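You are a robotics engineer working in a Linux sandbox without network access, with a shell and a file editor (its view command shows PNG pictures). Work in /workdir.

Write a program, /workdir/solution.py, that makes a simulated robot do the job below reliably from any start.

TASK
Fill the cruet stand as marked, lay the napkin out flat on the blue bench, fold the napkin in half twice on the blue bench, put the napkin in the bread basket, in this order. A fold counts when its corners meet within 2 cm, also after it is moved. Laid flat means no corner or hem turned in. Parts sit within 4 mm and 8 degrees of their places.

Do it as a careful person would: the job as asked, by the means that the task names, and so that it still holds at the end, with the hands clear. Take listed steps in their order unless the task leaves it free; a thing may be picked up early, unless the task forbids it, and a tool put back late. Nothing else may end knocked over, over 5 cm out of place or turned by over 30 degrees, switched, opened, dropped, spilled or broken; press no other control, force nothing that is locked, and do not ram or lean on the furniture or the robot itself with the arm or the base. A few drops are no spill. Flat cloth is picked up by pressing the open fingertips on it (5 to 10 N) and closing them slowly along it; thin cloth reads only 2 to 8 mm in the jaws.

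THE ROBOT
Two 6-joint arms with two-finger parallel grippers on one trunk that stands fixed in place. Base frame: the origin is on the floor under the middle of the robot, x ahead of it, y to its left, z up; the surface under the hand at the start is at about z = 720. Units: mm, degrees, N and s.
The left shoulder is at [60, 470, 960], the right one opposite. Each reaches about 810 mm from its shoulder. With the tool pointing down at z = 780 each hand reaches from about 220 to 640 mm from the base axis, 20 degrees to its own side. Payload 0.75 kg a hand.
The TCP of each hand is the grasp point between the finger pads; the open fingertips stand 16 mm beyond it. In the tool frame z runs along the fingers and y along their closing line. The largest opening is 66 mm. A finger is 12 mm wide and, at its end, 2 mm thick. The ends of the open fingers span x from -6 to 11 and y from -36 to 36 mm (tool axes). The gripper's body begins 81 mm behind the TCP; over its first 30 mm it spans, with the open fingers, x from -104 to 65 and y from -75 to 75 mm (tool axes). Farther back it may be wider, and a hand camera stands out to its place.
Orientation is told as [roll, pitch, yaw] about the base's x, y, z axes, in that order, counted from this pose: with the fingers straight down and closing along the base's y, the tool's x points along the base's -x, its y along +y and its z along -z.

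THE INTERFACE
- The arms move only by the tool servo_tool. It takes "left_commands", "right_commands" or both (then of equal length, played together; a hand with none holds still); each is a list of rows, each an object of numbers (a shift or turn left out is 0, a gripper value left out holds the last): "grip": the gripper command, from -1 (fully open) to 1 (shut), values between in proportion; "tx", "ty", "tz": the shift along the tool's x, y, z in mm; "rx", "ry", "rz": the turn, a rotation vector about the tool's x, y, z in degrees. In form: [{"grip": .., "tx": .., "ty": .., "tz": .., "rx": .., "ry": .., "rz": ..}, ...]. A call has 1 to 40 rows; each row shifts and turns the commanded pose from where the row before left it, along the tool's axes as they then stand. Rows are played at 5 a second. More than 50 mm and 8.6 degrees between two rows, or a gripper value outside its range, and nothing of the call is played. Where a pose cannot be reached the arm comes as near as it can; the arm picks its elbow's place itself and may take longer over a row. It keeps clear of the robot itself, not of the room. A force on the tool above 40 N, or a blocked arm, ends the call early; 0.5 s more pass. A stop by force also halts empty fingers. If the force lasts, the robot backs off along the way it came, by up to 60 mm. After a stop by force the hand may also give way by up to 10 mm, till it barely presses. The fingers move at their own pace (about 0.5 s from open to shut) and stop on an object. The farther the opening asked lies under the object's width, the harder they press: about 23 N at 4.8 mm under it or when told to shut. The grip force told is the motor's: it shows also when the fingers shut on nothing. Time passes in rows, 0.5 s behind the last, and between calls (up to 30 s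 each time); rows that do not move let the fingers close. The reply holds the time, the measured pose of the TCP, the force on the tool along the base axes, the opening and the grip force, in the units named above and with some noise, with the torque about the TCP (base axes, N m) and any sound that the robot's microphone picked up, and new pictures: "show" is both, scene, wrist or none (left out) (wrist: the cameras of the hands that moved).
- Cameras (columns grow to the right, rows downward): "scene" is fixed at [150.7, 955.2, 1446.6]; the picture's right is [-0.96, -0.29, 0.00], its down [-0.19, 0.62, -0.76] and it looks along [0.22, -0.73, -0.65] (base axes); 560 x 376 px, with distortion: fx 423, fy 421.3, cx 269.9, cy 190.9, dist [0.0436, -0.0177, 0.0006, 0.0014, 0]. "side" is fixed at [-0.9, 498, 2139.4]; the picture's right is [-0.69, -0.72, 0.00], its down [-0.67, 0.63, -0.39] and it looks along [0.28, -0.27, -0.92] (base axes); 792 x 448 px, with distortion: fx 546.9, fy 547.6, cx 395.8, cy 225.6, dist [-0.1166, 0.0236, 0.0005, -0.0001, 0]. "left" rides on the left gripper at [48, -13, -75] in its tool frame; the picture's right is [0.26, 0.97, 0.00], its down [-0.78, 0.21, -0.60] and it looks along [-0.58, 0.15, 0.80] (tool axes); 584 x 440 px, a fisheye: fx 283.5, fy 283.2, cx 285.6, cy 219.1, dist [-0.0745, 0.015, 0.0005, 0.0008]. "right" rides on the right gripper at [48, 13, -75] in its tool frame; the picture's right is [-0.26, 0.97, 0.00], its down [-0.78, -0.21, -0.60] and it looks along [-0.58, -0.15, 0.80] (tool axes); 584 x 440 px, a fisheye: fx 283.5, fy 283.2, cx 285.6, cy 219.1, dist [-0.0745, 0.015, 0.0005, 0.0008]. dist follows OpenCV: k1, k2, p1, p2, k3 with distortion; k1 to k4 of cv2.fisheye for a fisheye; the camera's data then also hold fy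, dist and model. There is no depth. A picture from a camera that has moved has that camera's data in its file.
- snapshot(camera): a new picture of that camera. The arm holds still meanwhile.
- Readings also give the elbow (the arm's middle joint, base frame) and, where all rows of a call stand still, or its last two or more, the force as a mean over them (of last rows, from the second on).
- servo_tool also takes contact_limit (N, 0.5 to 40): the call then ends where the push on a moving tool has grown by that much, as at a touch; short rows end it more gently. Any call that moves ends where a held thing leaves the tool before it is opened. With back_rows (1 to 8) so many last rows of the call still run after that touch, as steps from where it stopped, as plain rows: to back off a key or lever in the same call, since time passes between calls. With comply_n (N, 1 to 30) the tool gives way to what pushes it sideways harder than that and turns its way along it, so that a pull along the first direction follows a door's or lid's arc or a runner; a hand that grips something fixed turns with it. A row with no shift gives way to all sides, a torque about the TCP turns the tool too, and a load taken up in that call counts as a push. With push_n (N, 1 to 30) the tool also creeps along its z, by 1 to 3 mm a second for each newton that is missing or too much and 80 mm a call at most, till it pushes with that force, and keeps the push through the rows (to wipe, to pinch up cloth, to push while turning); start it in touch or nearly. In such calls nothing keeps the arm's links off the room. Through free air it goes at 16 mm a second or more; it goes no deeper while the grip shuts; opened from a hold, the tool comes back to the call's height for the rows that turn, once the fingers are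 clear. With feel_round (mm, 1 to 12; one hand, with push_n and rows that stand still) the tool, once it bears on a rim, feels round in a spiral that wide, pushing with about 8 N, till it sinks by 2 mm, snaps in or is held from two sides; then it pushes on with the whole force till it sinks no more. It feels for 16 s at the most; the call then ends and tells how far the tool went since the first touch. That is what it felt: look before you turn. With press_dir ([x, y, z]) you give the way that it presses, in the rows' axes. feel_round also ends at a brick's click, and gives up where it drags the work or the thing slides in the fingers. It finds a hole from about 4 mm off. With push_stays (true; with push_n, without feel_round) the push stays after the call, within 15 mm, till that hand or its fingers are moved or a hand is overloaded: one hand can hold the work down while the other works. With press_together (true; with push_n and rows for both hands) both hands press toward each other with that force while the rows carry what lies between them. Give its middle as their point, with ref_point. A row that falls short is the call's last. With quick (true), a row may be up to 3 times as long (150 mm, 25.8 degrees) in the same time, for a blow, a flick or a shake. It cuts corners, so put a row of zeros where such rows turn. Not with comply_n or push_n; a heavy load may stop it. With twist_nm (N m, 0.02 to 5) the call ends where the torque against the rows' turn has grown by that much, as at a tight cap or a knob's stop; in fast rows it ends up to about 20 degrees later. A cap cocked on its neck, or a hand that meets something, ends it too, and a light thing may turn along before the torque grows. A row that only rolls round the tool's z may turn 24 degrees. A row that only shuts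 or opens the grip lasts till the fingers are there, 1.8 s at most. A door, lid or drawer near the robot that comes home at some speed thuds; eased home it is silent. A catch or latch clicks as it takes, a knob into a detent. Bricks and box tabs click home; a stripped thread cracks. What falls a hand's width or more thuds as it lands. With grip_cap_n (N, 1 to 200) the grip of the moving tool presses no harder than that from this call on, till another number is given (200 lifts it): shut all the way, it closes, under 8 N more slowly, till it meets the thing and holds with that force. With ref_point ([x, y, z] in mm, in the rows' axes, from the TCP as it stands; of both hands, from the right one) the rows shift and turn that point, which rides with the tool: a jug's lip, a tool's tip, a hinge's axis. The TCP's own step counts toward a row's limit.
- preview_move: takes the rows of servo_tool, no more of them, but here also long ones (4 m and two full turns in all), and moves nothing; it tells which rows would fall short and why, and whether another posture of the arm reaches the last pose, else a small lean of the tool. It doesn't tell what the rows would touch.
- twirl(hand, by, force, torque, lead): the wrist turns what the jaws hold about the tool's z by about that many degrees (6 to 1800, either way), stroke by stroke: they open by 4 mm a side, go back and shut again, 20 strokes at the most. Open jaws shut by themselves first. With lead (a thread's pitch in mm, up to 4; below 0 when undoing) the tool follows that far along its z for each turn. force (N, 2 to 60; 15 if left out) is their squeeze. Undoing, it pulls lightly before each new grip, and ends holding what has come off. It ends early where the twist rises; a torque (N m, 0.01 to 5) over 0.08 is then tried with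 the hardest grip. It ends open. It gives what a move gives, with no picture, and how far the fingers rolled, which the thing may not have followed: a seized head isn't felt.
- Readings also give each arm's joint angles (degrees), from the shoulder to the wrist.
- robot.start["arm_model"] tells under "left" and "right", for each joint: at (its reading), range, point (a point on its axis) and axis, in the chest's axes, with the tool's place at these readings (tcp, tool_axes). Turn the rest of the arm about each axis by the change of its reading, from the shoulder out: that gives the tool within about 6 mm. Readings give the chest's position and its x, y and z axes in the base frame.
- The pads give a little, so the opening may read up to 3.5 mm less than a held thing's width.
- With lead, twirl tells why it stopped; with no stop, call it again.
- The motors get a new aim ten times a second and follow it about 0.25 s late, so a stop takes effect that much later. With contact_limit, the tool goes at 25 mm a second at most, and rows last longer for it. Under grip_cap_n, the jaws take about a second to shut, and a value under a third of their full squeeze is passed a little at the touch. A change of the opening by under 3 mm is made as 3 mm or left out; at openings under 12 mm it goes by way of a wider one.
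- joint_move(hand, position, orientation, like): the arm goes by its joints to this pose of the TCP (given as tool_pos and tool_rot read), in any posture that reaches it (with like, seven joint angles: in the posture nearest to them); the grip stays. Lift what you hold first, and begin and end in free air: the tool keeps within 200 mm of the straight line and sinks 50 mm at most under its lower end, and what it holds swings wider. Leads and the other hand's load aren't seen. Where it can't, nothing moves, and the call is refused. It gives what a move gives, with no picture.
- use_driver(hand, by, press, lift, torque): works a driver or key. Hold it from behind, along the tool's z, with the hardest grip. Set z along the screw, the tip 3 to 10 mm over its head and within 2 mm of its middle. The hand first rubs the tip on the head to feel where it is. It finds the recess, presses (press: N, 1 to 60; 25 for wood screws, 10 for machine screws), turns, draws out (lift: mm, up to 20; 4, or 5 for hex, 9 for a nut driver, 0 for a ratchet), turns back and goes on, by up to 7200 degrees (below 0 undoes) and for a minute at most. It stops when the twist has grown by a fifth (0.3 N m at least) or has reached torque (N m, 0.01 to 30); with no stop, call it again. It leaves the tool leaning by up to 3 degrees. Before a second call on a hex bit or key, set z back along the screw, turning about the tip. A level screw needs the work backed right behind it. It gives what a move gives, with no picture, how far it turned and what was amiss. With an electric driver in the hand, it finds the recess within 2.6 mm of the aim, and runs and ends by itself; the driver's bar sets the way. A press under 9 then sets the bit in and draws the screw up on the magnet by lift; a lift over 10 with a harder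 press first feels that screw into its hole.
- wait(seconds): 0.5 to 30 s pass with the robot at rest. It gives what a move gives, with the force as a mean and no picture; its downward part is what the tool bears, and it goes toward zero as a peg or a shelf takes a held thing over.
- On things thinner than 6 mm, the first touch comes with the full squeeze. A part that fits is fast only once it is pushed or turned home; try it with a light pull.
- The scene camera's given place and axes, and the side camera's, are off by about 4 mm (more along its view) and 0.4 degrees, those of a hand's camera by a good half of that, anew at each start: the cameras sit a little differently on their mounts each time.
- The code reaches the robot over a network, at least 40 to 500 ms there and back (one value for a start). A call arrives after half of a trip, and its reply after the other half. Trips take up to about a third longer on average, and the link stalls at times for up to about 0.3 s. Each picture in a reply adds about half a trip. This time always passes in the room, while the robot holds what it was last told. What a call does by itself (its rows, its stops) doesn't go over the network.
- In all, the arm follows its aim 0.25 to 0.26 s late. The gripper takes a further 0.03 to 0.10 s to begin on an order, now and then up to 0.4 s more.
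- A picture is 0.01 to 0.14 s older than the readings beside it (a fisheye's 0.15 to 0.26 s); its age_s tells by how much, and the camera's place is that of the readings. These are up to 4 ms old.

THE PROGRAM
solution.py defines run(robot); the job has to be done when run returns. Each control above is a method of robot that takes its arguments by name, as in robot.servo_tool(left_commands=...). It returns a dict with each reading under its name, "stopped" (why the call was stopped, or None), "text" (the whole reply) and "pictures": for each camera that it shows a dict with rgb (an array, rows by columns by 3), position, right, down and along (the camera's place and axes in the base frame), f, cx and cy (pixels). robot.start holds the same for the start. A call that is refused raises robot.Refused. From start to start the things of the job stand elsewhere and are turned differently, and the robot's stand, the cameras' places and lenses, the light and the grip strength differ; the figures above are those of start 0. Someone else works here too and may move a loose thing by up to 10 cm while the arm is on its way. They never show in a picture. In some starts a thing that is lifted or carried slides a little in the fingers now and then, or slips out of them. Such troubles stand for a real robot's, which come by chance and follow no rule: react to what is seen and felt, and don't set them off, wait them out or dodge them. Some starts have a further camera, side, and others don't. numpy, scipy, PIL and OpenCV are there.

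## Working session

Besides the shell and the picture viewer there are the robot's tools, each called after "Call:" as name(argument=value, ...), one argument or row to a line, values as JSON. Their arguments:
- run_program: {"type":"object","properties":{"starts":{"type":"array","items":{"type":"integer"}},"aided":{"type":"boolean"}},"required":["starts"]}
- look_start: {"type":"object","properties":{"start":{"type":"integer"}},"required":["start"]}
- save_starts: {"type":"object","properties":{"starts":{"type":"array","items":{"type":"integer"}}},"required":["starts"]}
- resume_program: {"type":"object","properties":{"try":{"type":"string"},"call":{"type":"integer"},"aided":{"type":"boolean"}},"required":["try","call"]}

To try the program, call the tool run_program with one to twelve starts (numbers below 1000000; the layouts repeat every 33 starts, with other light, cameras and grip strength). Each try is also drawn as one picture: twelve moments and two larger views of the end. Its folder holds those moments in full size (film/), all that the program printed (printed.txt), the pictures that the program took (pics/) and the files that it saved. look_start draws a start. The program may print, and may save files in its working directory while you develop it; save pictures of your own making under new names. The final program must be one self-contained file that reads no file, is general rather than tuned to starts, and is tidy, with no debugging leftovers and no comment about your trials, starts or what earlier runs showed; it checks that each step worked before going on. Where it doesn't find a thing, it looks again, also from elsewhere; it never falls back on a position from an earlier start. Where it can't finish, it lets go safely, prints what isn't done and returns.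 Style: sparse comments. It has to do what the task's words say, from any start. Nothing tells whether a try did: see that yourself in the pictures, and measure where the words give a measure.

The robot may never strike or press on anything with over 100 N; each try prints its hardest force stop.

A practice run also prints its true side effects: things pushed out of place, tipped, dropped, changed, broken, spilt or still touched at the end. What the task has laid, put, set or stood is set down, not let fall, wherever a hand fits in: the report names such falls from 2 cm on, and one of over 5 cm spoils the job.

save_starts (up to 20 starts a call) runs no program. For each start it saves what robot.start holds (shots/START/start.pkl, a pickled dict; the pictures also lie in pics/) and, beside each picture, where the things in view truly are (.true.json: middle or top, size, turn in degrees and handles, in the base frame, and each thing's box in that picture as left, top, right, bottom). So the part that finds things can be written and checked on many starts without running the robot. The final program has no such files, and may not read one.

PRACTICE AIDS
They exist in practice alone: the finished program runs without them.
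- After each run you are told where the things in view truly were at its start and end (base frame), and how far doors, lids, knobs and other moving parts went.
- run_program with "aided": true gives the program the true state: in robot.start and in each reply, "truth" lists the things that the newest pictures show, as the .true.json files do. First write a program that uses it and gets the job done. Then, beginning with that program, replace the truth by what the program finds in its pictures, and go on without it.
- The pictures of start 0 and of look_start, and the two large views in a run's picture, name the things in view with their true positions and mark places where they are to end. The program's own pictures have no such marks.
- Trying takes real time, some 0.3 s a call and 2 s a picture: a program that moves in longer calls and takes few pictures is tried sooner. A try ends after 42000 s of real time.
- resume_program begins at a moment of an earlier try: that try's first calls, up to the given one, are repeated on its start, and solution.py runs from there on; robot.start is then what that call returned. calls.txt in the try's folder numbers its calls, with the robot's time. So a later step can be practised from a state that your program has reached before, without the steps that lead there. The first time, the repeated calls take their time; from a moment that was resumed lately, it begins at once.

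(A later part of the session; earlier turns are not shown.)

```bash
cd /workdir/dev; cat parts/75_scoop.py; cat devkit.py
```

```text
# ---------------------------------------------------------------- taking several layers by their faces

SLOPE, SKEW, FLIP = 38.0, 18.0, 158.0
GAPE = 40.0
DEEP, FROM_END = 24.0, 32.0
SHOVED, HELD = 50.0, 36.0
LIFTED, LANDED = (55, DEEP, 68), (33, 15, 10)


def sloped(arm, tip, way, slope, flip=0, width=0):
    """The pose that slopes down along a heading, rolled about its axis, with its lower fingertip at a point."""
    yaw = way + 90 * arm.side
    axes = tool_axes([arm.side * (slope - 90), 0, yaw]) @ about_z(-arm.side * flip)
    return tipped(tip + width / 2 * axes[:, 1] * np.sign(axes[2, 1]), axes, yaw + arm.side * flip)


class Scoop:
    """A corner that a hand takes from its own side; along leads from the corner along that side's edge."""

    def __init__(self, arm, corner, along):
        self.arm, self.corner, self.along = arm, corner, unit(along)
        self.inward = -arm.side * np.sign(along[0]) * toward(heading(along) + 90)
        self.way = heading(self.inward - np.tan(np.radians(SKEW)) * self.along)

    def point(self, along, inside, height):
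        return at_height(self.corner + along * self.along + inside * self.inward, BENCH_Z + height)

    def pose(self, along, inside, height, width=0, flip=0, slope=SLOPE):
        return sloped(self.arm, self.point(along, inside, height), self.way, slope, flip, width)

    def biting(self, along):
        return sloped(self.arm, self.point(along, 23, 7), heading(self.inward), 54, -90)

    def shoving(self, width, drop=2.5, slope=52):
        """The pose with one fingertip on the cloth and the other on the bench, toward the cloth's end."""
        level = sloped(self.arm, self.point(0, 0, 0), self.way, slope, -90)
        push = np.r_[toward(self.way - 90 * self.arm.side), 0]
        axes = turn(np.degrees(drop / width) * np.cross(push, UP)) @ tool_axes(level[3:])
        return tipped(self.point(SHOVED, 46, 6.5 + drop / 2) - width / 2 * push, axes, level[5])

    def peeling(self, back, height, slope=SLOPE, hanging=48):
        """The pose that holds the corner over a point of the diagonal; high up, the cloth hangs flat from it."""
        diagonal = unit(self.along + self.inward)
        low = self.pose(0, 0, 0, slope=slope)
        high = sloped(self.arm, UP, heading(self.inward - self.along), hanging, -90)
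        first, last = tool_axes(low[3:]), tool_axes(high[3:])
        axes = turn(np.clip((height - 16) / 80, 0, 1) * turn_of(last @ first.T)) @ first
        return tipped(self.point(HELD, DEEP, height) + np.r_[back * diagonal, 0], axes, low[5] - 30 * self.arm.side)

    def hem(self, view, places):
        """How high the cloth's lower edge appears at places along this side."""
        heights = np.arange(-14, 26, 0.5)
        points = self.point(0, 2, 0) + places[:, None, None] * np.r_[self.along, 0] + heights[:, None] * UP
        rgb = sample(smooth(view, 0.8), view.project(points))
        warm = hues(rgb)[1]
        middle = (np.median(warm[:, :6]) + np.percentile(warm[:, -12:][warm[:, -12:] > np.median(warm[:, :6]) + 0.06], 15)) / 2
        cloth = rgb[..., 0] - rgb[..., 2] > middle * (rgb[..., 0] + rgb[..., 2]) + 6
        cloth = ndimage.binary_opening(cloth, np.ones((1, 3)))
        return np.where(cloth.any(1), heights[cloth.argmax(1)], np.nan)

    def tunnel(self, view, nominal):
        """The place along this side where a finger finds the most room under the cloth, and that room."""
        places = np.arange(nominal - 55, nominal + 56.0)
        edge = self.hem(view, places)
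        known = np.flatnonzero(~np.isnan(edge))
        if len(known) < 60:
            return nominal, 0
        first = known[0] + np.argmin(edge[known[0]:known[0] + 12]) if known[0] or edge[0] > 15 else 0
        edge = ndimage.median_filter(np.interp(places, places[known], edge[known]), 3)[first:]
        rise = edge - ndimage.grey_opening(edge, 61, mode="nearest")
        room = ndimage.minimum_filter1d(rise, 11, mode="constant")
        best = np.argmax(room - 0.08 * np.abs(places[first:] - nominal))
        return places[first + best], room[best]

    def height(self):
        pose = self.arm.pose()
        return tip_of(pose)[2] - self.arm.width / 2 * abs(tool_axes(pose[3:])[2, 1]) - BENCH_Z


class Folder:
    def __init__(self, hands):
        self.hands, self.rig, self.survey, self.room = hands, hands.rig, hands.survey, hands.room

    def together(self, scoops, route, speed, width=None, **options):
        grips = None if width is None else {scoop.arm: grip_for(width) for scoop in scoops}
        if self.rig.move({scoop.arm: route(scoop) for scoop in scoops}, speed, grips, **options):
            raise Mishap("the napkin could not be carried")

    def jaws(self, scoops, pose, first, last):
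        """Opens or shuts the jaws while the lower finger stays."""
        widths = np.r_[np.linspace(first, last, int(abs(last - first) / 7) + 2)[1:], last]
        self.rig.play({scoop.arm: [pose(scoop, width) for width in widths] for scoop in scoops},
                      {scoop.arm: [grip_for(width) for width in widths] for scoop in scoops})

    def hump(self, scoops, along=37, width=18):
        """Raises a hump in two layers by friction."""
        self.together(scoops, lambda s: [raised(s.biting(along), 200) + [20, 40 * s.arm.side, 0, 0, 0, 0],
                                         raised(s.biting(along), 60)], 220, 46)
        self.together(scoops, lambda s: [raised(s.biting(along), 12)], 90)
        self.hands.bite({s.arm: s.biting(along) for s in scoops}, {s.arm: s.along for s in scoops}, width, 9)
        self.debug("bitten")
        self.together(scoops, lambda s: [raised(s.arm.goal, 3)], 40)
        self.rig.set_grip({s.arm: grip_for(GAPE) for s in scoops}, 4)
        self.together(scoops, lambda s: [raised(s.arm.goal, 35)], 120)

    def shove(self, scoop, first=62, last=21):
        """Raises a hump in all layers by pushing their ends along the bench."""
        rig, arm, start = self.rig, scoop.arm, scoop.shoving(first)
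        print("spare", arm.posture(start)[1], self.room.clearance(arm, start, first))
        self.hands.approach({arm: start}, first)
        rig.settle([arm], 1.5, 3)
        offset = self.hands.touch_down({arm: start}, 9)[arm] - start
        print("down", arm.pose() - start, offset)
        self.debug("down")
        widths = np.r_[np.linspace(first, last, 11)[1:], last, last]
        rig.play({arm: [scoop.shoving(width) + offset for width in widths]}, {arm: [grip_for(width) for width in widths]}, pressing=True)
        print("shut", arm.pose() - scoop.shoving(last), arm.width)
        self.debug("bitten")
        self.hands.unload([arm])
        self.together([scoop], lambda s: [raised(s.arm.goal, 3)], 40)
        rig.set_grip({arm: grip_for(GAPE)}, 4)
        self.together([scoop], lambda s: [raised(s.arm.goal, 35)], 120)

    def take(self, scoops, nominal=46, grasp=FROM_END):
        """Slides the lower finger through a hump and clamps the layers; returns the corners that show no hump."""
        rig, arms = self.rig, [scoop.arm for scoop in scoops]
        self.together(scoops, lambda s: [s.pose(nominal, -5, 65, 0, -45, 46), s.pose(nominal, -14, 20, GAPE),
                                         s.pose(nominal, -14, 5, GAPE)], 120)
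        rig.settle(arms, 1.5, 3)
        self.together(scoops, lambda s: [s.pose(nominal, -14, -4, GAPE)], 20, pressing=True)
        floor = {scoop: scoop.height() for scoop in scoops}
        self.debug("before%d" % nominal, scoops)  # dev
        found = {scoop: scoop.tunnel(rig.look(scoop.arm), nominal) for scoop in scoops}
        print("tunnels", np.array(list(found.values())))
        flat = [scoop for scoop, (place, room) in found.items() if room < 2.5 or abs(place - nominal) > 24]
        if flat:
            self.together(scoops, lambda s: [s.pose(nominal, -18, 20, GAPE), s.pose(nominal, -20, 70, 0, -45, 46)], 120)
            return flat
        self.together(scoops, lambda s: [s.pose(found[s][0] + 2, -14, floor[s] + 3, GAPE)], 30, pressing=True)
        for back, inside, height in ((0, -12, 1), (1, -6, 0.5), (2, 0, 0.5), (3, 6, 0.5), (4, 13, 2), (6, DEEP, 6)):
            self.together(scoops, lambda s: [s.pose(found[s][0] + 2 - back, inside, floor[s] + height, GAPE)], 40, pressing=True)
        self.together(scoops, lambda s: [s.pose(grasp, DEEP, 16, GAPE)], 50)
        rig.settle(arms, 2, 2)
        self.jaws(scoops, lambda s, width: s.pose(grasp, DEEP, 16, width), GAPE, 0)
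        print("clamp", np.array(list(floor.values())), [arm.width for arm in arms])
        self.debug("clamped")  # dev
        return []

    def give_back(self, scoops, grasp):
        """Lays lifted corners down where they were."""
        self.together(scoops, lambda s: [s.pose(grasp + 4, DEEP, 22), s.pose(grasp - 6, DEEP, 9)], 60)
        self.jaws(scoops, lambda s, width: s.pose(grasp - 6, DEEP, 9, width), 0, 20)
        self.together(scoops, lambda s: [s.pose(grasp - 6, -14, 9, 20), s.pose(grasp, -25, 70, 20)], 60)

    def withdraw(self, scoops, flip=0):
        self.together(scoops, lambda s: [s.pose(along, -40, 200, 16, flip * share) for along, share
                                         in zip(range(70, 151, 20), np.linspace(1, 0, 5))], 200)

    def left_behind(self, scoop):
        """How much cloth still lies under a lifted corner."""
        view = self.rig.look(scoop.arm)
        points = [scoop.point(along, inside, 2) for along in range(12, 41, 2) for inside in range(10, 37, 2)]
        return np.mean(hues(sample(smooth(view, 1), view.project(points)))[1] > 0)

    def arc(self, start, end, share):
        """A pose on the way of a corner that is turned over onto another."""
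        ahead, high = (1 - np.cos(np.pi * share)) / 2, np.sin(np.pi * share)
        first, last = start.point(FROM_END, DEEP, 16), end.point(*LANDED)
        return sloped(start.arm, first + ahead * (last - first) + 95 * high * UP,
                      start.way + share * wrap(end.way - start.way), SLOPE + 5 * share - 15 * high, FLIP * share)

    def fold_over(self, napkin):
        """Turns the near end of the strip over onto its far end; tells whether it got hold of both layers."""
        rig = self.rig
        far_left, near_left, near_right, far_right = napkin.upright
        sides = (rig.left, near_left, far_left), (rig.right, near_right, far_right)
        ends = {Scoop(arm, near, far - near): Scoop(arm, far, near - far) for arm, near, far in sides}
        self.hump(list(ends))
        if self.take(list(ends)):
            self.withdraw(ends)
            return False
        self.together(ends, lambda s: [s.pose(*LIFTED)], 70)
        under = [self.left_behind(scoop) for scoop in ends]
        print("under", under)
        self.debug("lifted", ends)  # dev
        if max(under) > 0.5 or min(arm.width for arm in rig.arms) < 0.6:
            self.give_back(ends, FROM_END)
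            self.withdraw(ends)
            return False
        shares = np.linspace(0, 1, 13)
        self.together(ends, lambda s: [self.arc(s, ends[s], share) for share in shares[3:-1]], 110)
        self.together(ends, lambda s: [self.arc(s, ends[s], 1)], 60)
        rig.settle(rig.arms, 2, 3)
        self.debug("laid")  # dev
        scoops = list(ends.values())
        over = lambda s, inside, height, width: s.pose(LANDED[0], inside, height, width, FLIP, SLOPE + 5)
        self.jaws(scoops, lambda s, width: over(s, *LANDED[1:], width), 0, 16)
        self.together(scoops, lambda s: [over(s, -12, 10, 16), over(s, -25, 70, 16)], 60)
        self.withdraw(scoops, FLIP)
        return True

    def stow(self, napkin):
        """Carries the napkin by its loose corners, which lie far and right, and lays it out in the basket."""
        rig, arm, basket = self.rig, self.rig.right, self.room.basket
        _, _, near, corner = napkin.upright
        scoop = Scoop(arm, corner, near - corner)
        self.shove(scoop)
        if self.take([scoop], 36, HELD):
            return False
        lift = [scoop.peeling(*step) for step in ((12, 45), (35, 80), (85, 130), (140, 185), (165, 250))]
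        self.together([scoop], lambda s: lift[:2], 70)
        print("layers", arm.width)
        self.debug("lifted", [scoop])  # dev
        self.together([scoop], lambda s: lift[2:], 100)
        self.debug("up")  # dev
        target = Scoop(arm, basket[:2] + about_z(basket[2])[:2, :2] @ [94, -82], toward(basket[2] + 180 + 10))
        lay = [target.peeling(*step, 58, 40) for step in ((212, 250), (212, 210), (178, 182), (85, 100), (40, 62), (12, 34), (0, 14))]
        self.together([scoop], lambda s: lay[:1], 130)
        rig.wait(1)
        self.debug("over")  # dev
        self.together([scoop], lambda s: lay[1:4], 80)
        self.debug("half")  # dev
        self.together([scoop], lambda s: lay[4:], 60)
        self.debug("laid")  # dev
        at = lambda inside, height, width: target.pose(HELD, inside, height, width, slope=58)
        self.jaws([scoop], lambda s, width: at(DEEP, 14, width), 0, 14)
        self.together([scoop], lambda s: [at(4, 22, 14), at(-10, 50, 14), at(-10, 110, 14)], 50)
        return True

    def see_stowed(self):
        arm, basket = self.rig.right, self.room.basket
        views = [self.survey.see(arm, viewpoint(arm, at_height(basket, BASKET_FLOOR), basket[2], 5, 330))]
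        napkin = Napkin(views, self.room, BASKET_FLOOR + 6)
        if napkin.area < 0.08 * SIDE ** 2:
            return self.hands.see()
        self.hands.debug("stowed", napkin)
        return napkin
import pickle, numpy as np, cv2, copy
import sol
from sol import *
np.set_printoptions(suppress=True,linewidth=200,precision=1)
def T(r): return {t['name']+('_top' if 'top' in t else ''):t for t in r.get('truth',[])}
def save(name,obj): pickle.dump(obj,open(name,'wb'))
def png(name,im): cv2.imwrite(name,np.ascontiguousarray(im[...,::-1]) if im.ndim==3 else im)
def inside(P,stand,Tr):
    t=Tr['cruet stand']; P=np.array(P,float)
    return (P-[*t['centre'][:2],0])@about_z(stand[2]-t['yaw']).T+[*stand[:2],0]
LOG=[]
def WHY(g): return ' / '.join(l for l in g.reply['text'].split('\n') if not l.startswith(('left_','right_','time_s','chest')))[:260]
def watch(g,limit=8):
    play=g.play
    def p(paths,grips=None,pressing=False,**k):
        st=play(paths,grips,pressing,**k)
        for a,path in paths.items():
            e=a.pose()-path[-1]; LOG.append((a.name,len(path),st,pressing or bool(k),e))
            if st: print('STOP',a.name,g.reply['time_s'],st[:90],a.force,e[:3])
            if not st and not k and not pressing and (norm(e[:3])>limit or norm(e[3:])>5): print('OFF',a.name,g.reply['time_s'],path[-1],e,round(a.posture(path[-1])[1]),WHY(g))
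        return st
    g.play=p
def strip(g):
    g.robot=None; g.__dict__.pop('play',None); g.__dict__.pop('look',None); g.reply=None
def keep(g,S,name='state.pkl',**more):
    """state for resume_program"""
    d=dict(g.__dict__); 
    for k in ('robot','play','look','reply'): d.pop(k,None)
    sg=S.calibration.sightings
    for s,_ in sg: s.view.rgb=s.view.rgb[:1,:1]
    save(name,dict(rig=d,cal=S.calibration,**more))
def back(robot,path,cls=None):
    d=pickle.load(open(path if '/' in path[:1] else '/workdir/runs/%s/state.pkl'%path,'rb'))
    g=Rig.__new__(Rig); g.__dict__.update(d['rig']); g.robot=robot
    S=(cls or Survey)(g); S.calibration=d['cal']; g.wait(0.5); watch(g)
    for a in g.arms:
        if not hasattr(a,'command'): a.assume(a.__dict__.pop('drag'))
    return g,S,d
def tru(g):
    """all truth via a fixed camera"""
    out={}
    for c in g.fixed: out.update(T(g.robot.snapshot(camera=c)))
    return out
class Nap:
    def __init__(s,g,S,T0): s.g,s.S,s.T0=g,S,T0
    def __call__(s,tag=None):
        t=T(s.g.robot.snapshot(camera='side' if 'side' in s.g.fixed else 'scene')).get('napkin') or tru(s.g).get('napkin')
        if not t: print(tag,'not in view'); return None
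        oc=inside(t['own_corners'],s.S.calibration.stand,s.T0); s.t=t
        if tag: print(tag,oc.round().astype(int).tolist(),t['lies_open'],t['top_z'],{k:v for k,v in t.items() if k not in('box','centre','corners','lies_open','name','own_corners','top_z')} or '')
        return oc
def setup(robot,path):
    g,S,d=back(robot,path); T0=d['T0']; C=S.calibration
    room=Room(C); b=inside(T0['bread basket']['centre'],C.stand,T0); room.basket=np.r_[b[:2],C.stand[2]-T0['cruet stand']['yaw']]; room.ledge=b[0]+85+262
    return g,S,T0,room,Nap(g,S,T0)
def orth(v,grid,z=722):
    px=v.project(at_height(grid.points,z)); return sample(v.rgb,px), sample(blind(v),px,1)==0
def topview(views,oc=None,low=(190,-130),high=(700,330),step=1.0,z=722):
    """x up, y left; the mean of the views"""
    grid=Grid(low,high,step); acc=0; w=1e-6
    for v in views:
        im,ok=orth(v,grid,z); acc=acc+im*ok[...,None].astype(float); w=w+ok
    im=(acc/w[...,None]).astype(np.uint8)
    f=lambda p:tuple(int(round(k)) for k in (np.array(grid.shape)-1-grid.cell(np.array(p,float)))[::-1])
    im=np.ascontiguousarray(im[::-1,::-1])
    for x in range(200,701,100): cv2.putText(im,str(x),(0,f([x,0])[1]+4),0,.4,(255,255,0),1)
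    for y in range(-300,401,100): cv2.putText(im,str(y),(f([0,y])[0]-10,10),0,.4,(255,255,0),1)
    for x in range(200,701,50):
        for y in range(-300,401,50): cv2.circle(im,f([x,y]),1,(255,255,0),-1)
    if oc is not None:
        for k,p in enumerate(oc): cv2.circle(im,f(p),3,(0,255,0),1); cv2.putText(im,str(k),f(p),0,.5,(0,255,0),1)
    return im
def draw(N,oc=None,low=(190,-150),high=(700,350),marks=(),view=None,plain=False):
    im=topview(N.views if view is None else [N.views[view]],oc,low,high)
    f=lambda p:np.round(np.array([high[1]-1-p[1],high[0]-1-p[0]])).astype(np.int32)
    if plain: return im
    if N.area: cv2.polylines(im,[np.array([f(p) for p in N.outline])],True,(0,0,0),1)
    if N.area:
        for c in N.corners:
            cv2.line(im,tuple(map(int,f(c.tip))),tuple(map(int,f(c.tip+38*toward(c.inward)))),(255,0,255),2)
            cv2.putText(im,'%d/%d'%(100*c.trueness,c.opening),tuple(map(int,f(c.tip-22*toward(c.inward))+[-22,4])),0,.45,(255,255,255),1)
    for p in marks: cv2.drawMarker(im,tuple(map(int,f(p))),(255,0,255),cv2.MARKER_CROSS,12,2)
    return im
def offline(run):
    import glob
    d=pickle.load(open(glob.glob('/workdir/runs/%s*/state.pkl'%run)[0],'rb')); C=d['cal']; T0=d['T0']
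    room=Room(C); b=inside(T0['bread basket']['centre'],C.stand,T0); room.basket=np.r_[b[:2],C.stand[2]-T0['cruet stand']['yaw']]; room.ledge=b[0]+85+262
    return room,pickle.load(open(glob.glob('/workdir/runs/%s*/log.pkl'%run)[0],'rb'))
def dry(run):
    import glob
    d=pickle.load(open(glob.glob('/workdir/runs/%s*/state.pkl'%run)[0],'rb')); g=Rig.__new__(Rig); g.__dict__.update(d['rig'])
    S=Survey(g); S.calibration=C=d['cal']; T0=d['T0']
    room=Room(C); b=inside(T0['bread basket']['centre'],C.stand,T0); room.basket=np.r_[b[:2],C.stand[2]-T0['cruet stand']['yaw']]; room.ledge=b[0]+85+262
    return g,S,room
class Shots:
    """numbered pictures + a log of views with the true corners"""
    def __init__(s,g,H,room,nap): s.g,s.H,s.room,s.nap,s.k,s.log=g,H,room,nap,0,[]; H.debug=s.debug; s.pics=()
    def put(s,im): png('top%02d.png'%s.k,im); s.k+=1
    def debug(s,tag):
        s.nap(tag)
        if tag in s.pics: s.put(s.g.look('scene').rgb)
    def __call__(s,target=None,tag='free'):
        V=s.H.look(np.array([400,s.H.middle] if target is None else target,float)); oc=s.nap(tag); N=Napkin(V,s.room)
        m=s.H.middle; s.put(draw(N,oc,(180,m-230),(660,m+230),view=int(m<0 or 1))); s.log.append(dict(views=V,oc=oc)); save('log.pkl',s.log); return N,oc
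def gaps(oc): return {(i,j):(oc[i]-oc[j]).round().astype(int).tolist() for i in range(4) for j in range(i) if norm(oc[i]-oc[j])<80}
def shear(oc):
    a=(oc[0]-oc[1]+oc[3]-oc[2])[:2]; b=(oc[2]-oc[1]+oc[3]-oc[0])[:2]; return round(90-np.degrees(np.arccos(unit(a)@unit(b))),1),round(norm(a)/2),round(norm(b)/2)

class Pics:
    def __init__(s,limit=60): s.k=0; s.limit=limit
    def put(s,im):
        if s.k<s.limit: png('top%02d.png'%s.k,im)
        s.k+=1
    def held(s,view,c,foot,axis):
        im=view.rgb.copy(); fr=Rotation.align_vectors([axis],[UP])[0].as_matrix()
        for z in (0,c.wall/2):
            for p in view.project((c.radius*circle(36)+z*UP)@fr.T+foot): cv2.circle(im,tuple(np.clip(p,-999,999).round().astype(int).tolist()),1,(255,0,255),-1)
        s.put(im[:380,60:524])
def seated(g):
    Tr=tru(g); t=Tr['cruet stand']; out=[]
    for c in CRUETS:
        if c.name not in Tr: out.append('?'); continue
        e=Tr[c.name]; d=np.array(e['centre'])-on_stand(np.r_[t['centre'][:2],t['yaw']],c.well)
        out.append('%s %.0f z%.0f t%d'%(c.name[:3],norm(d[:2]),e['foot_top_z'][0],e['tilt']))
    return ' | '.join(out)
import contextlib,io
@contextlib.contextmanager
def quiet(name='out.txt'):
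    with open(name,'a',buffering=1) as f, contextlib.redirect_stdout(f): yield

class HeldLog:
    def __init__(s,g,S,F): s.g,s.S,s.F,s.log=g,S,F,[]
    def __call__(s,tag,view):
        Tr=T(s.g.robot.snapshot(camera='left')); c=s.F.held
        if 'cruet stand' in Tr: s.T0=Tr
        e=Tr.get(c.name); v=copy.copy(view); v.__dict__.pop('tones',None); v.arm=copy.copy(view.arm)
        p=inside(e['centre'],s.ref[0],s.ref[1]) if e else None
        if e: print('  TRUE',tag,c.name,view.tool[1].T@(p-view.tool[0]),e['tilt'],e['foot_top_z'])
        s.log.append((tag,c.name,v,s.F.foot,e,p))

import glob,os
class Dev:
    """builds the job's objects, fresh or from the checkpoint that matches robot.start"""
    def __init__(s,robot,old=None):
        s.J=J=Job(robot); s.g=g=J.rig; watch(g); s.S=J.survey; s.room=s.S.room; s.M,s.F,s.H,s.K=J.mover,J.filler,J.hands,J.folder; s.K.debug=s.scooping; s.limit=99
        s.k=0; s.log=[]; s.label='start'; s.ref=None; s.F.debug=lambda *a:None; s.H.debug=s.debug; s.pics=(); s.aided='truth' in robot.start
        t=robot.start['time_s']
        if old:
            d=pickle.load(open('/workdir/runs/%s/state.pkl'%old,'rb')); s.restore(dict(arms=d['rig']['arms'],cal=d['cal'],room=d['room'],ref=(d['room'].stand,d['T0']),shifts=(np.zeros(2),np.zeros(2)),label='filled'))
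        elif t>1:
            for f in sorted(glob.glob('/workdir/runs/*/ck_%.1f_*.pkl'%t)):
                d=pickle.load(open(f,'rb'))
                if np.abs(d['arms'][0].joints-g.left.joints).max()+np.abs(d['arms'][1].joints-g.right.joints).max()<0.5: s.restore(d); break
            else: raise SystemExit('no checkpoint')
    def restore(s,d):
        C=s.S.calibration; C.places=d['cal'].places; C.sightings=d['cal'].sightings
        for a,b in zip(s.g.arms,d['arms']): a.__dict__.update(b.__dict__)
        for sg,_ in C.sightings: sg.view.arm=getattr(s.g,sg.view.arm.name)
        by={c.name:c for c in CRUETS}; r=d['room']
        s.room.ledge,s.room.basket,s.room.loose,s.room.seated=r.ledge,r.basket,{by[c.name]:f for c,f in r.loose.items()},[by[c.name] for c in r.seated]
        s.M.stand_shift,s.M.basket_shift=d['shifts']; s.ref=d['ref']; s.label=d['label']; s.g.wait(0.5)
    def ck(s,label):
        s.g.wait(0.5); s.label=label
        for sg,_ in s.S.calibration.sightings: sg.view.rgb=sg.view.rgb[:1,:1]; sg.view.__dict__.pop('tones',None)
        save('ck_%.1f_%s.pkl'%(s.g.reply['time_s'],label),dict(arms=s.g.arms,cal=s.S.calibration,room=s.room,ref=s.ref,shifts=(s.M.stand_shift,s.M.basket_shift),label=label))
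    def mark(s):
        if s.aided: s.ref=(s.room.stand.copy(),tru(s.g))
    def true(s,reply=None):
        if not s.aided: return None
        t=T(reply or {}).get('napkin')
        for c in s.g.fixed+['left','right']:
            t=t or T(s.g.robot.snapshot(camera=c)).get('napkin')
        s.t=t
        return inside(t['own_corners'],*s.ref) if t else None
    def say(s,tag,reply=None):
        oc=s.true(reply)
        if oc is not None: print('%4d'%s.g.reply['time_s'],tag,(oc-[0,0,720]).round().astype(int).tolist(),s.t['lies_open'],'top',int(s.t['top_z']-720),'shear %.1f %d %d'%shear(oc) if s.t['lies_open']>.8 else 'gaps %s'%[int(norm(oc[i]-oc[j])) for i in range(4) for j in range(i) if norm(oc[i]-oc[j])<100])
        return oc
    def put(s,im,tag=''):
        im=np.ascontiguousarray(im); cv2.putText(im,'%d %s'%(s.k,tag),(40,34),0,.8,(255,255,0),2); png('top%02d.png'%s.k,im); s.k+=1
    def debug(s,tag,N=None,marks=()):
        if N is not None:
            oc=s.say('pic%d %s'%(s.k,tag)); c=np.array([430,0]) if tag[0]=='l' else N.middle.round(); h=260 if tag[0]=='l' else 195 if tag=='fold1' else 130; s.put(cv2.resize(draw(N,oc,c-h,c+h,marks,view=-1,plain=tag[0]!='l'),(520,520)),tag)
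            vs=[copy.copy(v) for v in N.views]
            for v in vs: v.__dict__.pop('tones',None); v.arm=copy.copy(v.arm)
            save('look%02d.pkl'%(s.k-1),dict(views=vs,oc=oc,room=s.room,t=getattr(s,'t',None))); s.ck('%s.%d'%(tag,s.k-1))
            print("   seen %.3f" % (N.area / SIDE ** 2), N.sides.round(), "%.1f" % N.shear if N.area > 0.85 * SIDE ** 2 else "", N.tip_gaps.round(), np.round(N.dents), [int(t[2]) for t in N.tips], N.end_widths().round() if tag=='fold1' else '')
            s.limit-=1
            if s.limit<=0 and tag=='look': raise Unfinished('dev limit')
        elif tag in s.pics:
            s.say(tag); p=tip_of(s.g.right.pose()); p[2]=(p[2]+720)/2
            for c in s.cams:
                v=s.g.look(c); r=int(200*v.focal[0]/norm(p-v.position)); m=np.clip(v.project(p),r,np.array(v.rgb.shape[1::-1])-r).astype(int)
                s.put(cv2.resize(v.rgb[m[1]-r:m[1]+r,m[0]-r:m[0]+r],(520,520),interpolation=cv2.INTER_CUBIC),tag)
        elif tag in s.says: s.say(tag)
    says=(); zooms=False; cams=('scene',)
    def scooping(s,tag,scoops=()):
        for c in scoops if s.zooms else ():
            v=s.g.look(c.arm); w=copy.copy(v); w.arm=copy.copy(v.arm); k=copy.copy(c); k.arm=w.arm; save('scoop%02d.pkl'%s.k,(tag,w,k)); r=85 if tag=='before' else 150; m=np.clip(v.project(c.point(45,0,5)),r,[584-r,440-r]).astype(int); v.rgb=(255*(v.rgb/255.)**0.6).astype(np.uint8)
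            s.put(cv2.resize(np.rot90(v.rgb[m[1]-r:m[1]+r,m[0]-r:m[0]+r],-c.arm.side),(520,520),interpolation=cv2.INTER_CUBIC),tag)
        s.debug(tag)
def previews(g):
    """tells when the robot's own preview objects to a two-hand call"""
    robot=g.robot
    class R:
        def __getattr__(s,k): return getattr(robot,k)
        def servo_tool(s,**k):
            rows={n:v for n,v in k.items() if n.endswith('_commands')}
            if len(rows)==2:
                t=robot.preview_move(**rows)['text']
                if 'short' in t: print('PREVIEW',len(rows['left_commands']),t[:420].replace('\n',' '))
            t0=g.reply['time_s']; r=robot.servo_tool(**k); x=WHY_(r)
            if x: print('TEXT',r['time_s'],x)
            return r
    g.robot=R()
def WHY_(r): return ' / '.join(l for l in r['text'].split('\n') if not l.startswith(('left_','right_','time_s','chest','left joints allow','right joints allow','truth')))[:300]

def keepview(name,*views,**more):
    vs=[copy.copy(v) for v in views]
    for v in vs: v.__dict__.pop('tones',None); v.arm=copy.copy(v.arm)
    save(name,dict(views=vs,**more))
def whole(robot,limit=24,zooms=True,setup=None):
    import traceback
    D=Dev(robot); g,S,M,F,H,K,J=D.g,D.S,D.M,D.F,D.H,D.K,D.J; D.zooms=zooms; D.limit=limit
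    if setup: setup(D)
    with quiet():
        try:
            if D.label=='start':
                V=S.begin(); D.mark(); keepview('empty.pkl',*V[-5:-4],room=D.room); D.ck('begun')
                try: F.fill(V)
                finally:
                    if D.aided: print('SEATED',seated(g))
                D.ck('filled')
            if D.label=='filled':
                keepview('full.pkl',S.find_stand(),room=D.room); J.clear_bench(); D.mark(); D.ck('room')
            if D.label.startswith('fold'):
                N=H.see(D.label[:5])
                if D.label.startswith('fold1') and K.fold_over(N): N=H.see('fold2')
                if N.is_square() and J.stow(N)[1]: print('DONE',g.reply['time_s']); return
            J.do_napkin(); print('DONE',g.reply['time_s'])
        except Exception: traceback.print_exc(file=sys.stdout)
        finally:
            if D.putback:
                try: M.put_back()
                except Exception: traceback.print_exc(file=sys.stdout)
Dev.putback=True
import sys
```

```bash
cd /workdir/dev; python3 g12.py 093 2>&1 | cut -c1-200 | head -120
```

```text
== 093_start19 0:22 T 1:38 S- 2:59 S- 3:94 m+ 4:94 m- 5:96 m+ 6:96 S- 7:95 
   8 fold1  [8, 13] 0.484 [339 162 330 155] [ 7 13 1 4] [9 6] [17, 25, 12, 13] 
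   tunnels [[51. 4.] [44. 4.]] under [0.0, 0.0] 
   13 fold2  [21, 17, 24, 19, 7, 18] 0.252 [172 164 160 169] [ 4 10 4 3] [9 4] 
   tunnels [[37. 5.5]] 
   16 stowed  [16, 15] 0.286 [216. 277. 113. 192.]  [32. 41.  3.  8.] [28. 15.] [21, 16, 26, 10] 
   T 17:34 S- 18:54 S- 19:87 m+ 20:86 m- 21:89 m+ 22:89 S- 23:95 
   24 fold1  [8, 8] 0.502 [336 160 339 165] [2 7 2 5] [4 3] [12, 17, 13, 14] 
   tunnels [[42. 2.5] [38. 8.5]] under [0.0, 0.0] 
   29 fold2  [9, 15, 8, 12, 7, 12] 0.251 [160 166 169 168] [7 2 5 3] [5 6] 
   tunnels [[31. 6.5]] 
   32 stowed  [8, 19, 20] 0.242 [129. 181. 179. 169.]  [ 5.  3.  7. 17.] [11. 12.] [23, 16, 31, 46] 
   T 33:59 S- 34:84 35:83 sol.Unfinished: dev limit
== 093_start22 0:24 T 1:45 S- 2:49 S- 3:97 4:97 m+ 5:97 m- 6:97 m+ 7:97 S- 8:98 
   9 fold1  [19, 10] 0.490 [345 155 336 159] [4 6 1 5] [4 5] [12, 17, 21, 17] 
   tunnels [[71. 4.5] [41. 10.5]] 
   12 fold1  [18, 8] 0.470 [330 158 326 156] [5 8 1 6] [6 5] [9, 17, 19, 17] 
   tunnels [[21. 8. ] [34. 11.5]] 
   15 fold1  [19, 9] 0.461 [325 158 324 154] [6 8 1 9] [6 4] [9, 19, 16, 24] 
   tunnels [[60. 3.5] [37. 8.5]] under [0.0, 0.0] 
   20 fold2  [23, 19, 13, 22, 14, 8] 0.252 [175 162 168 160] [ 2 7 17 8] [15 9] 
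   T 21:30 S- 22:33 S- LOST 23:40 S- 24:46 S- 25:49 S- 26:48 S- 27:49 S- 28:48 S- 29:47 S- 30:50 S- 31:52 sol.Unfinished: dev limit
== 093_start24 sol.Unfinished: not in the cruet stand: pepper shaker
== 093_start25 STOP sol.Unfinished: not in the cruet stand: toothpick pot
== 093_start27 0:27 T 1:36 S- 2:36 S- 3:59 S- 4:93 S- 5:73 S- 6:76 7:76 S- 8:90 S- 9:94 m+ 10:92 m- 11:97 
   12 fold1  [5, 4] 0.480 [338 158 337 152] [5 7 1 4] [5 3] [14, 17, 21, 15] 
   tunnels [[37. 5.5] [40. 5.5]] under [0.0, 0.0] 
   17 fold2  [2, 8, 6, 10, 12, 18] 0.239 [168 154 159 167] [ 7 4 1 10] [7 3] 
   STOP tunnels [[19. 2.]] 
   19 fold2  [4, 8, 7, 20, 24, 26] 0.237 [169 151 159 168] [ 8 5 1 10] [6 3] 
   STOP tunnels [[30. 4.]] STOP 22:13 T 23:23 T LOST 24:24 T LOST 25:25 T LOST 26:25 T LOST 27:25 T LOST 28:25 T LOST 29:25 T 30:42 sol.Unfinished: dev limit
== 093_start28 STOP sol.Unfinished: not in the cruet stand: vinegar flask
```

```bash
cd /workdir/runs; for s in 19; do grep -v "^pinch\|^span\|^lags\|^OFF" 093_start$s/out.txt | sed -n '/pic0 /,$p' | cut -c1-170 | head -130; done
```

```text
 358 pic0 look [[403, 71, 1], [435, -53, 1], [521, 88, 34], [468, 167, 1]] 0.22 top 56 gaps []
   seen 0.210 [ 88. 173. 158. 214.]  [ 9.  9. 28. 11.] [19. 15.] [16, 42, 8, 15] 
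trail [566.  46.] 0.38 left
 406 pic1 look [[367, -57, 1], [430, -17, 4], [539, 220, 21], [469, 103, 1]] 0.38 top 26 gaps [73]
   seen 0.390 [130. 333. 144. 323.]  [26. 38. 10. 27.] [52. 25.] [23, 30, 21, 31] 
spread [([506.0, 249.0], -0.1), ([355.0, -54.0], 0.49)] -1  [(0, 0, 22), (0, 0, -9)]
 459 pic2 look [[262, -152, 2], [502, -77, 1], [404, 212, 1], [368, 72, 1]] 0.59 top 22 gaps []
   seen 0.607 [261. 313. 156. 339.]  [0. 2. 5. 1.] [ 7. 13.] [11, 16, 19, 20] 
spread [([403.0, 214.0], 0.52), ([503.0, -77.0], 0.79)] 1  [(0, 0, -11), (-15, 0, -23)]
 509 pic3 look [[312, -121, 7], [634, -149, 3], [657, 172, 1], [344, 196, 1]] 0.94 top 15 shear -0.3 318 321
   seen 0.968 [331. 335. 315. 320.] 3.3 [ 8.  5. 11.  1.] [8. 4.] [12, 17, 14, 12] 
smooth 1.0 35 0
 529 pic4 look [[346, -122, 7], [668, -152, 3], [696, 168, 1], [382, 198, 1]] 0.94 top 15 shear -0.3 319 321
   seen 0.976 [332. 331. 322. 322.] 3.5 [ 9.  4. 11.  1.] [9. 3.] [12, 14, 17, 14] 
smooth -1.0 35 7
 547 pic5 look [[313, -122, 6], [636, -152, 2], [671, 164, 1], [351, 206, 1]] 0.96 top 14 shear -0.1 323 325
   seen 0.991 [331. 327. 326. 332.] 2.5 [8. 4. 9. 0.] [7. 4.] [11, 15, 14, 12] 
smooth 1.0 28 4
 567 pic6 look [[345, -125, 6], [667, -159, 3], [699, 164, 1], [380, 201, 1]] 0.96 top 14 shear 0.4 322 326
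   seen 0.991 [330. 332. 327. 327.] 2.5 [7. 5. 9. 1.] [9. 3.] [11, 14, 14, 12] 
spread [([379.0, 201.0], 0.79), ([338.0, -124.0], 0.75)] -1  [(0, 0, 8), (0, 0, 7)]
 621 pic7 look [[220, -154, 9], [544, -181, 2], [559, 143, 1], [238, 167, 3]] 0.95 top 14 shear 1.6 323 323
   seen 0.981 [324. 328. 323. 333.] 0.5 [7. 5. 5. 1.] [5. 4.] [19, 15, 11, 14] 
midline [0.  4.4] [1.6 1.8]
fold (array([409.8,  59.8]), 5, array([-0.1,  1. ]), 60) [(86, 0), (86, 0)]
[2.5, 2.8]
 676 pic8 fold1 [[256, -84, 1], [260, -86, 8], [588, -52, 1], [583, -65, 1]] 0.48 top 23 gaps [8, 13]
   seen 0.484 [339. 162. 330. 155.]  [ 7. 13.  1.  4.] [9. 6.] [17, 25, 12, 13] [157. 159.]
tunnels [[51.  4.]
 [44.  4.]]
clamp [0.1 0.8] [2.2, 2.0]
under [np.float64(0.0), np.float64(0.0)]
 753 pic13 fold2 [[586, -58, 17], [573, -70, 4], [589, -51, 1], [580, -68, 1]] 0.25 top 28 gaps [21, 17, 24, 19, 7, 18]
   seen 0.252 [172. 164. 160. 169.]  [ 4. 10.  4.  3.] [9. 4.] [12, 14, 13, 13] 
spare 0.9275959320822267 29.929242256891484
down [-0.6 -1.2 -2.5  0.2 -0.2 -0.1] [ -6.   -4.3 -17.1   1.1   1.5  -0.6]
shut [ 1.7 -3.  -2.   0.3 -0.1 -0.6] 19.3
tunnels [[37.   5.5]]
clamp [0.7] [11.8]
layers 3.1
 830 pic16 stowed [[432, -452, 11], [416, -455, 7], [358, -236, 2], [373, -239, 1]] 0.33 top 58 gaps [16, 15]
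   seen 0.286 [216. 277. 113. 192.]  [32. 41.  3.  8.] [28. 15.] [21, 16, 26, 10] 
trail [ 436. -454.] 0.76 right
 873 pic17 look [[597, -262, 5], [571, -246, 1], [387, -37, 3], [392, -90, 5]] 0.34 top 30 gaps [30, 53]
   seen 0.329 [132. 328. 103. 326.]  [17. 11. 21.  3.] [14. 12.] [14, 21, 16, 13] 
spread [([387.0, 35.0], 0.44), ([551.0, -251.0], -0.16)] -1  [(0, 0, 23), (0, 0, -15)]
 930 pic18 look [[302, -188, 1], [518, -12, 14], [307, 74, 1], [319, 81, 1]] 0.54 top 29 gaps [13]
   seen 0.562 [328. 268. 132. 315.]  [11. 14. 34. 19.] [27. 16.] [11, 12, 15, 27] 
spread [([524.0, -11.0], 0.78), ([281.0, -196.0], 0.47)] 1  [(0, -36, 53), (0, 0, 65)]
 980 pic19 look [[647, -131, 4], [635, 147, 5], [310, 131, 1], [333, -172, 12]] 0.87 top 19 shear 1.6 291 321
   seen 0.903 [320. 293. 334. 309.] -3.0 [ 8.  3.  2. 11.] [ 9. 12.] [19, 14, 13, 19] 
smooth 1.0 35 15
 999 pic20 look [[681, -136, 5], [669, 139, 8], [348, 122, 1], [366, -176, 12]] 0.86 top 19 shear 2.1 287 319
   seen 0.897 [323. 294. 331. 303.] -3.0 [8. 0. 1. 9.] [9. 9.] [19, 13, 14, 17] 
smooth -1.0 35 15
1017 pic21 look [[649, -130, 5], [643, 136, 7], [313, 132, 1], [337, -189, 13]] 0.89 top 18 shear 2.7 294 323
   seen 0.929 [321. 285. 338. 330.] -2.5 [ 8.  2.  1. 10.] [8. 9.] [20, 15, 14, 19] 
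smooth 1.0 35 15
1036 pic22 look [[682, -135, 4], [678, 139, 8], [348, 131, 1], [368, -181, 13]] 0.89 top 18 shear 2.4 293 323
   seen 0.923 [321. 293. 339. 317.] -2.6 [7. 1. 2. 9.] [ 9. 10.] [21, 13, 14, 19] 
spread [([347.0, 136.0], 0.74), ([373.0, -186.0], 0.59)] -1  [(0, 0, -1), (0, 0, -4)]
1092 pic23 look [[561, -131, 1], [539, 193, 7], [229, 177, 1], [233, -151, 7]] 0.95 top 14 shear 0.9 326 320
   seen 0.994 [335. 329. 315. 339.] -1.6 [9. 5. 0. 6.] [7. 8.] [13, 14, 12, 27] 
midline [ 9.2 -3.3] [1.7 1.7]
fold (array([409.8,  59.8]), 5, array([-0.1,  1. ]), 60) [(94, 0), (94, 0)]
[2.5, 2.2]
1140 pic24 fold1 [[254, -93, 1], [583, -66, 8], [587, -60, 4], [256, -85, 1]] 0.49 top 19 gaps [8, 8]
   seen 0.502 [336. 160. 339. 165.]  [2. 7. 2. 5.] [4. 3.] [12, 17, 13, 14] [163. 159.]
tunnels [[42.   2.5]
 [38.   8.5]]
clamp [0.3 0.9] [2.0, 2.2]
under [np.float64(0.0), np.float64(0.0)]
1220 pic29 fold2 [[584, -71, 12], [580, -65, 6], [584, -58, 3], [576, -62, 12]] 0.25 top 25 gaps [9, 15, 8, 12, 7, 12]
   seen 0.251 [160. 166. 169. 168.]  [7. 2. 5. 3.] [5. 6.] [21, 14, 14, 12] 
spare 6.350750425935985 29.929242256891484
down [-0.1 -0.6 -2.2  0.2 -0.1 -0.3] [ -6.2  -4.3 -16.5   1.2   1.5  -0.5]
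shut [ 0.7 -0.9 -2.   0.4 -0.  -0.9] 20.4
tunnels [[31.   6.5]]
clamp [0.9] [2.2]
layers 2.2
1299 pic32 stowed [[440, -435, 12], [436, -428, 9], [399, -293, 16], [422, -438, 20]] 0.24 top 53 gaps [8, 19, 20]
   seen 0.242 [129. 181. 179. 169.]  [ 5.  3.  7. 17.] [11. 12.] [23, 16, 31, 46] 
trail [ 439. -433.] 0.25 right
1343 pic33 look [[455, -43, 18], [375, 82, 1], [312, -116, 1], [595, -262, 3]] 0.59 top 31 gaps []
   seen 0.615 [340. 287. 200. 284.]  [15. 21. 14. 11.] [13. 11.] [17, 13, 102, 12] 
spread [([393.0, 117.0], 0.66), ([297.0, -129.0], 0.58)] -1  [(0, 0, 23), (0, 0, 21)]
1398 pic34 look [[553, 183, 1], [242, 93, 2], [244, -132, 1], [518, -96, 1]] 0.84 top 28 shear -15.9 299 252
   seen 0.859 [320. 321. 327. 265.] 0.9 [ 9. 28. 12.  3.] [20. 18.] [15, 77, 14, 16] 
unfurl [ 541. -124.] 77 right -6 0
1424 pic35 look [[553, 183, 1], [242, 93, 2], [244, -132, 1], [517, -95, 1]] 0.83 top 28 shear -16.1 299 252
   seen 0.855 [321. 318. 327. 264.] 1.1 [ 9. 28. 12.  3.] [20. 19.] [14, 79, 14, 15] 
Traceback (most recent call last):
  File "/workdir/dev/devkit.py", line 240, in whole
    J.do_napkin(); print('DONE',g.reply['time_s'])
    ~~~~~~~~~~~^^
  File "/workdir/dev/sol.py", line 2534, in do_napkin
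    napkin, done = self.fold_twice(self.hands.flatten(napkin))
                                   ~~~~~~~~~~~~~~~~~~^^^^^^^^
  File "/workdir/dev/sol.py", line 2228, in flatten
    napkin = self.see() if step else napkin
             ~~~~~~~~^^
  File "/workdir/dev/sol.py", line 1829, in see
    self.debug(tag, napkin)
    ~~~~~~~~~~^^^^^^^^^^^^^
  File "/workdir/dev/devkit.py", line 189, in debug
    if s.limit<=0 and tag=='look': raise Unfinished('dev limit')
                                   ^^^^^^^^^^^^^^^^^^^^^^^^^^^^^
sol.Unfinished: dev limit
draw 11.8 [ -4.3 114.7]
```

```bash
cd /workdir/dev; cat g9.py; python3 g9.py 4 380 093_start19:13,14,15,16,29,30,31,32 093_start27:17,18,19,20; cd ../runs; grep -v "^pinch\|^span\|^lags\|^OFF" 093_start27/out.txt | sed -n '/pic17 /,/pic25 /p' | cut -c1-190
```

```text
"""g9.py RUN:k,k ... : orthophotos of looks, with the true corners"""
import sys,glob; sys.path.insert(0,'/workdir/dev')
from devkit import *
ims=[]; cols=int(sys.argv[1]); size=int(sys.argv[2])
for a in sys.argv[3:]:
    r,ks=a.split(':')
    for k in ks.split(','):
        d=pickle.load(open('/workdir/runs/%s/look%02d.pkl'%(r,int(k)),'rb')); oc=d['oc']; c=oc[:,:2].mean(0).round()
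        grid=Grid(c-200,c+200,1.0); a,b=[orth(v,grid) for v in d['views']]
        dl,dr=[norm(at_height(grid.points,722)-v.position) for v in d['views']]
        useL=a[1]&((dl<dr)|~b[1]); im=np.ascontiguousarray(np.where(useL[...,None],a[0],b[0])[::-1,::-1])
        for p in oc:
            q=tuple(int(x) for x in (399-grid.cell(p))[::-1]); cv2.circle(im,q,2,(0,255,0),-1); cv2.putText(im,'%d'%(p[2]-720),q,0,.45,(0,0,0),1)
        cv2.putText(im,'%s %s'%(r[-2:],k),(2,14),0,.5,(255,255,0),1); ims.append(cv2.resize(im,(size,size)))
ims+=[ims[0]*0]*(-len(ims)%cols)
png('o.png',np.vstack([np.hstack(ims[k:k+cols]) for k in range(0,len(ims),cols)]))
 924 pic17 fold2 [[595, -50, 7], [597, -50, 6], [600, -45, 3], [588, -52, 15]] 0.24 top 34 gaps [2, 8, 6, 10, 12, 18]
   seen 0.239 [168. 154. 159. 167.]  [ 7.  4.  1. 10.] [7. 3.] [17, 17, 17, 21] 
spare -2.8842788276915314 25.10746263140186
down [-5.7 -6.  -1.6 -0.   0.3 -0.6] [ -6.   -4.5 -17.7   0.8   1.5  -0.6]
STOP right 950.4 stopped in row 2 (right hand): the held thing left the tool; the commanded pose is now the [-0.9 -0.1  0.8] [15.1 -4.6 16.3]
shut [ 9.1 -9.1 -1.4 -5.2 -0.4  2.1] 45.4
tunnels [[19.  2.]]
 973 pic19 fold2 [[594, -52, 8], [595, -54, 4], [590, -50, 1], [586, -54, 27]] 0.24 top 32 gaps [4, 8, 7, 20, 24, 26]
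   seen 0.237 [169. 151. 159. 168.]  [ 8.  5.  1. 10.] [6. 3.] [17, 18, 14, 21] 
spare -2.5708693323546754 24.239549897318284
down [-5.8 -4.  -1.8  0.2  0.1 -0.6] [ -6.   -4.4 -17.9   0.8   1.6  -0.6]
STOP right 990.5 stopped in row 2 (right hand): the held thing left the tool; the commanded pose is now the [-2.4 -0.4  1. ] [18.6 -3.9 16.7]
shut [12.6 -8.3 -1.2 -5.6 -0.6  2.2] 49.6
tunnels [[30.  4.]]
clamp [1.] [2.9]
layers 2.9
STOP right 1036.7 out of reach [-2.6  0.5  1.4] [-89.3  61.5  91.4]
mishap the napkin could not be carried
1050 pic22 look [[428, -76, 16], [439, -90, 24], [439, -99, 20], [420, -73, 28]] 0.13 top 64 gaps [19, 25, 9, 14, 25, 33]
   seen 0.127 [161.  95. 103. 163.]  [37. 11. 18. 12.] [15.  8.] [19, 35, 36, 17] 
trail [ 326. -205.] 0.51 right
1096 pic23 look [[448, -161, 1], [453, -151, 5], [526, -83, 3], [452, -152, 13]] 0.23 top 32 gaps [11, 99, 15, 8]
   seen 0.251 [163. 180. 178. 167.]  [18. 13. 14. 48.] [40. 17.] [16, 25, 19, 13] 
trail [527. -84.] 0.26 right
lost None [0.0]
1130 pic24 look [[446, -159, 1], [452, -149, 7], [525, -75, 3], [452, -149, 12]] 0.24 top 30 gaps [12, 15, 5]
   seen 0.262 [171. 186. 171. 164.]  [24. 15. 16. 32.] [29. 18.] [15, 26, 20, 15] 
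trail [526. -77.] 0.49 right
lost None [0.0]
1165 pic25 look [[446, -158, 1], [453, -149, 9], [525, -74, 3], [452, -149, 13]] 0.25 top 30 gaps [13, 15, 4]Traceback (most recent call last):
  File "/workdir/dev/g9.py", line 8, in <module>
    d=pickle.load(open('/workdir/runs/%s/look%02d.pkl'%(r,int(k)),'rb')); oc=d['oc']; c=oc[:,:2].mean(0).round()
                  ~~~~^^^^^^^^^^^^^^^^^^^^^^^^^^^^^^^^^^^^^^^^^^^^^^^^^
FileNotFoundError: [Errno 2] No such file or directory: '/workdir/runs/093_start19/look14.pkl'
```

View /workdir/dev/o.png

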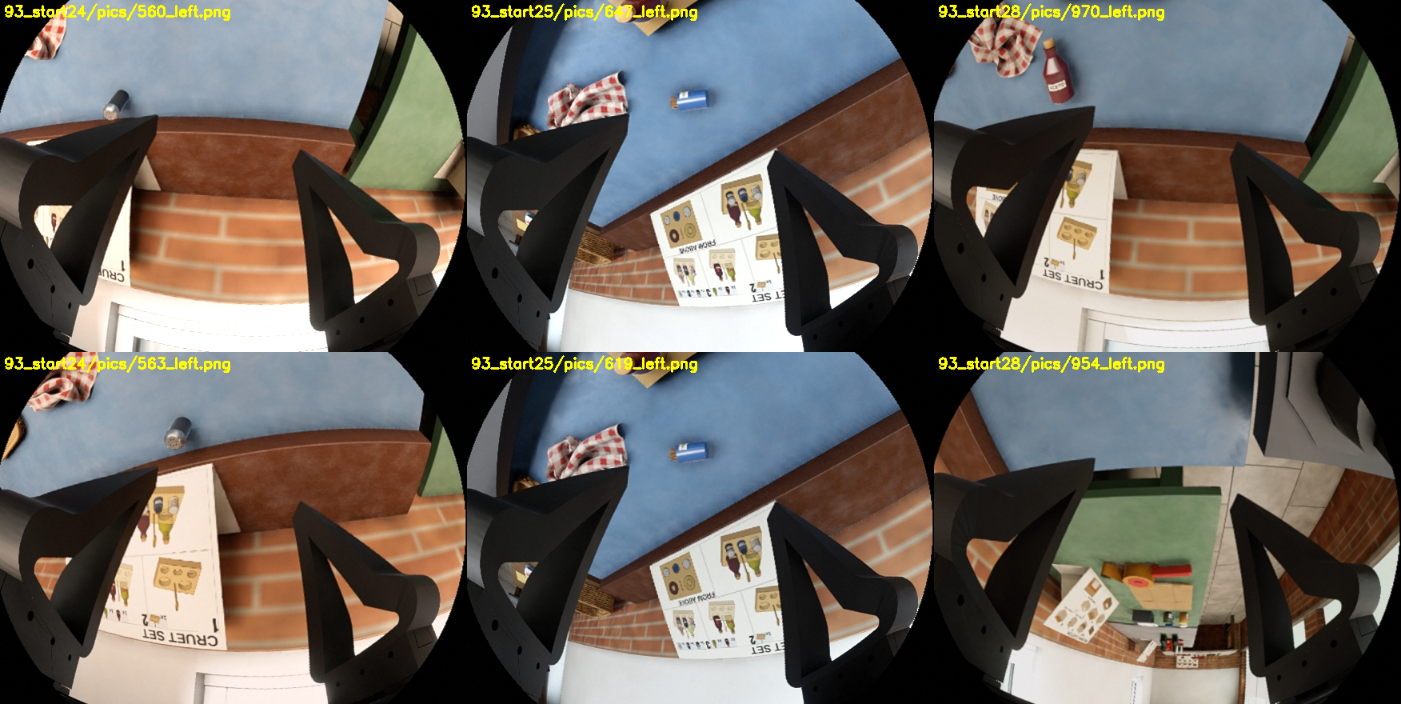

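```bash
cd /workdir/dev; cat g13.py; python3 g13.py 4 093_start19:13,14,15,16,29,30,31,32 093_start27:17,18,20,21
```

```text
"""g13.py cols RUN:k,k : close-ups of the bluntest corner"""
import sys,glob; sys.path.insert(0,'/workdir/dev')
from devkit import *
ims=[]; cols=int(sys.argv[1])
for a in sys.argv[2:]:
    r,ks=a.split(':')
    for k in ks.split(','):
        d=pickle.load(open('/workdir/runs/%s/look%02d.pkl'%(r,int(k)),'rb')); oc=d['oc']; N=Napkin(d['views'],d['room']); t,u,b=max(N.tips,key=lambda t:t[2]); c=t+22*u
        grid=Grid(c-50,c+50,0.4); v=max(d['views'],key=lambda v:orth(v,grid)[1].mean()-norm(v.position[:2]-c)/3000)
        im=np.ascontiguousarray(orth(v,grid)[0][::-1,::-1][:250,:250])
        for j,p in enumerate(oc):
            q=tuple(int(x) for x in (249-grid.cell(p))[::-1]); cv2.circle(im,q,3,(0,255,0),-1); cv2.putText(im,'c%d z%d'%(j,p[2]-720),q,0,.45,(0,0,0),1)
        cv2.putText(im,'%s %s b%d'%(r[-2:],k,b),(2,14),0,.5,(255,255,0),2); ims.append(im)
ims+=[ims[0]*0]*(-len(ims)%cols)
png('o.png',np.vstack([np.hstack(ims[k:k+cols]) for k in range(0,len(ims),cols)]))Traceback (most recent call last):
  File "/workdir/dev/g13.py", line 8, in <module>
    d=pickle.load(open('/workdir/runs/%s/look%02d.pkl'%(r,int(k)),'rb')); oc=d['oc']; N=Napkin(d['views'],d['room']); t,u,b=max(N.tips,key=lambda t:t[2]); c=t+22*u
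                  ~~~~^^^^^^^^^^^^^^^^^^^^^^^^^^^^^^^^^^^^^^^^^^^^^^^^^
FileNotFoundError: [Errno 2] No such file or directory: '/workdir/runs/093_start19/look14.pkl'
```

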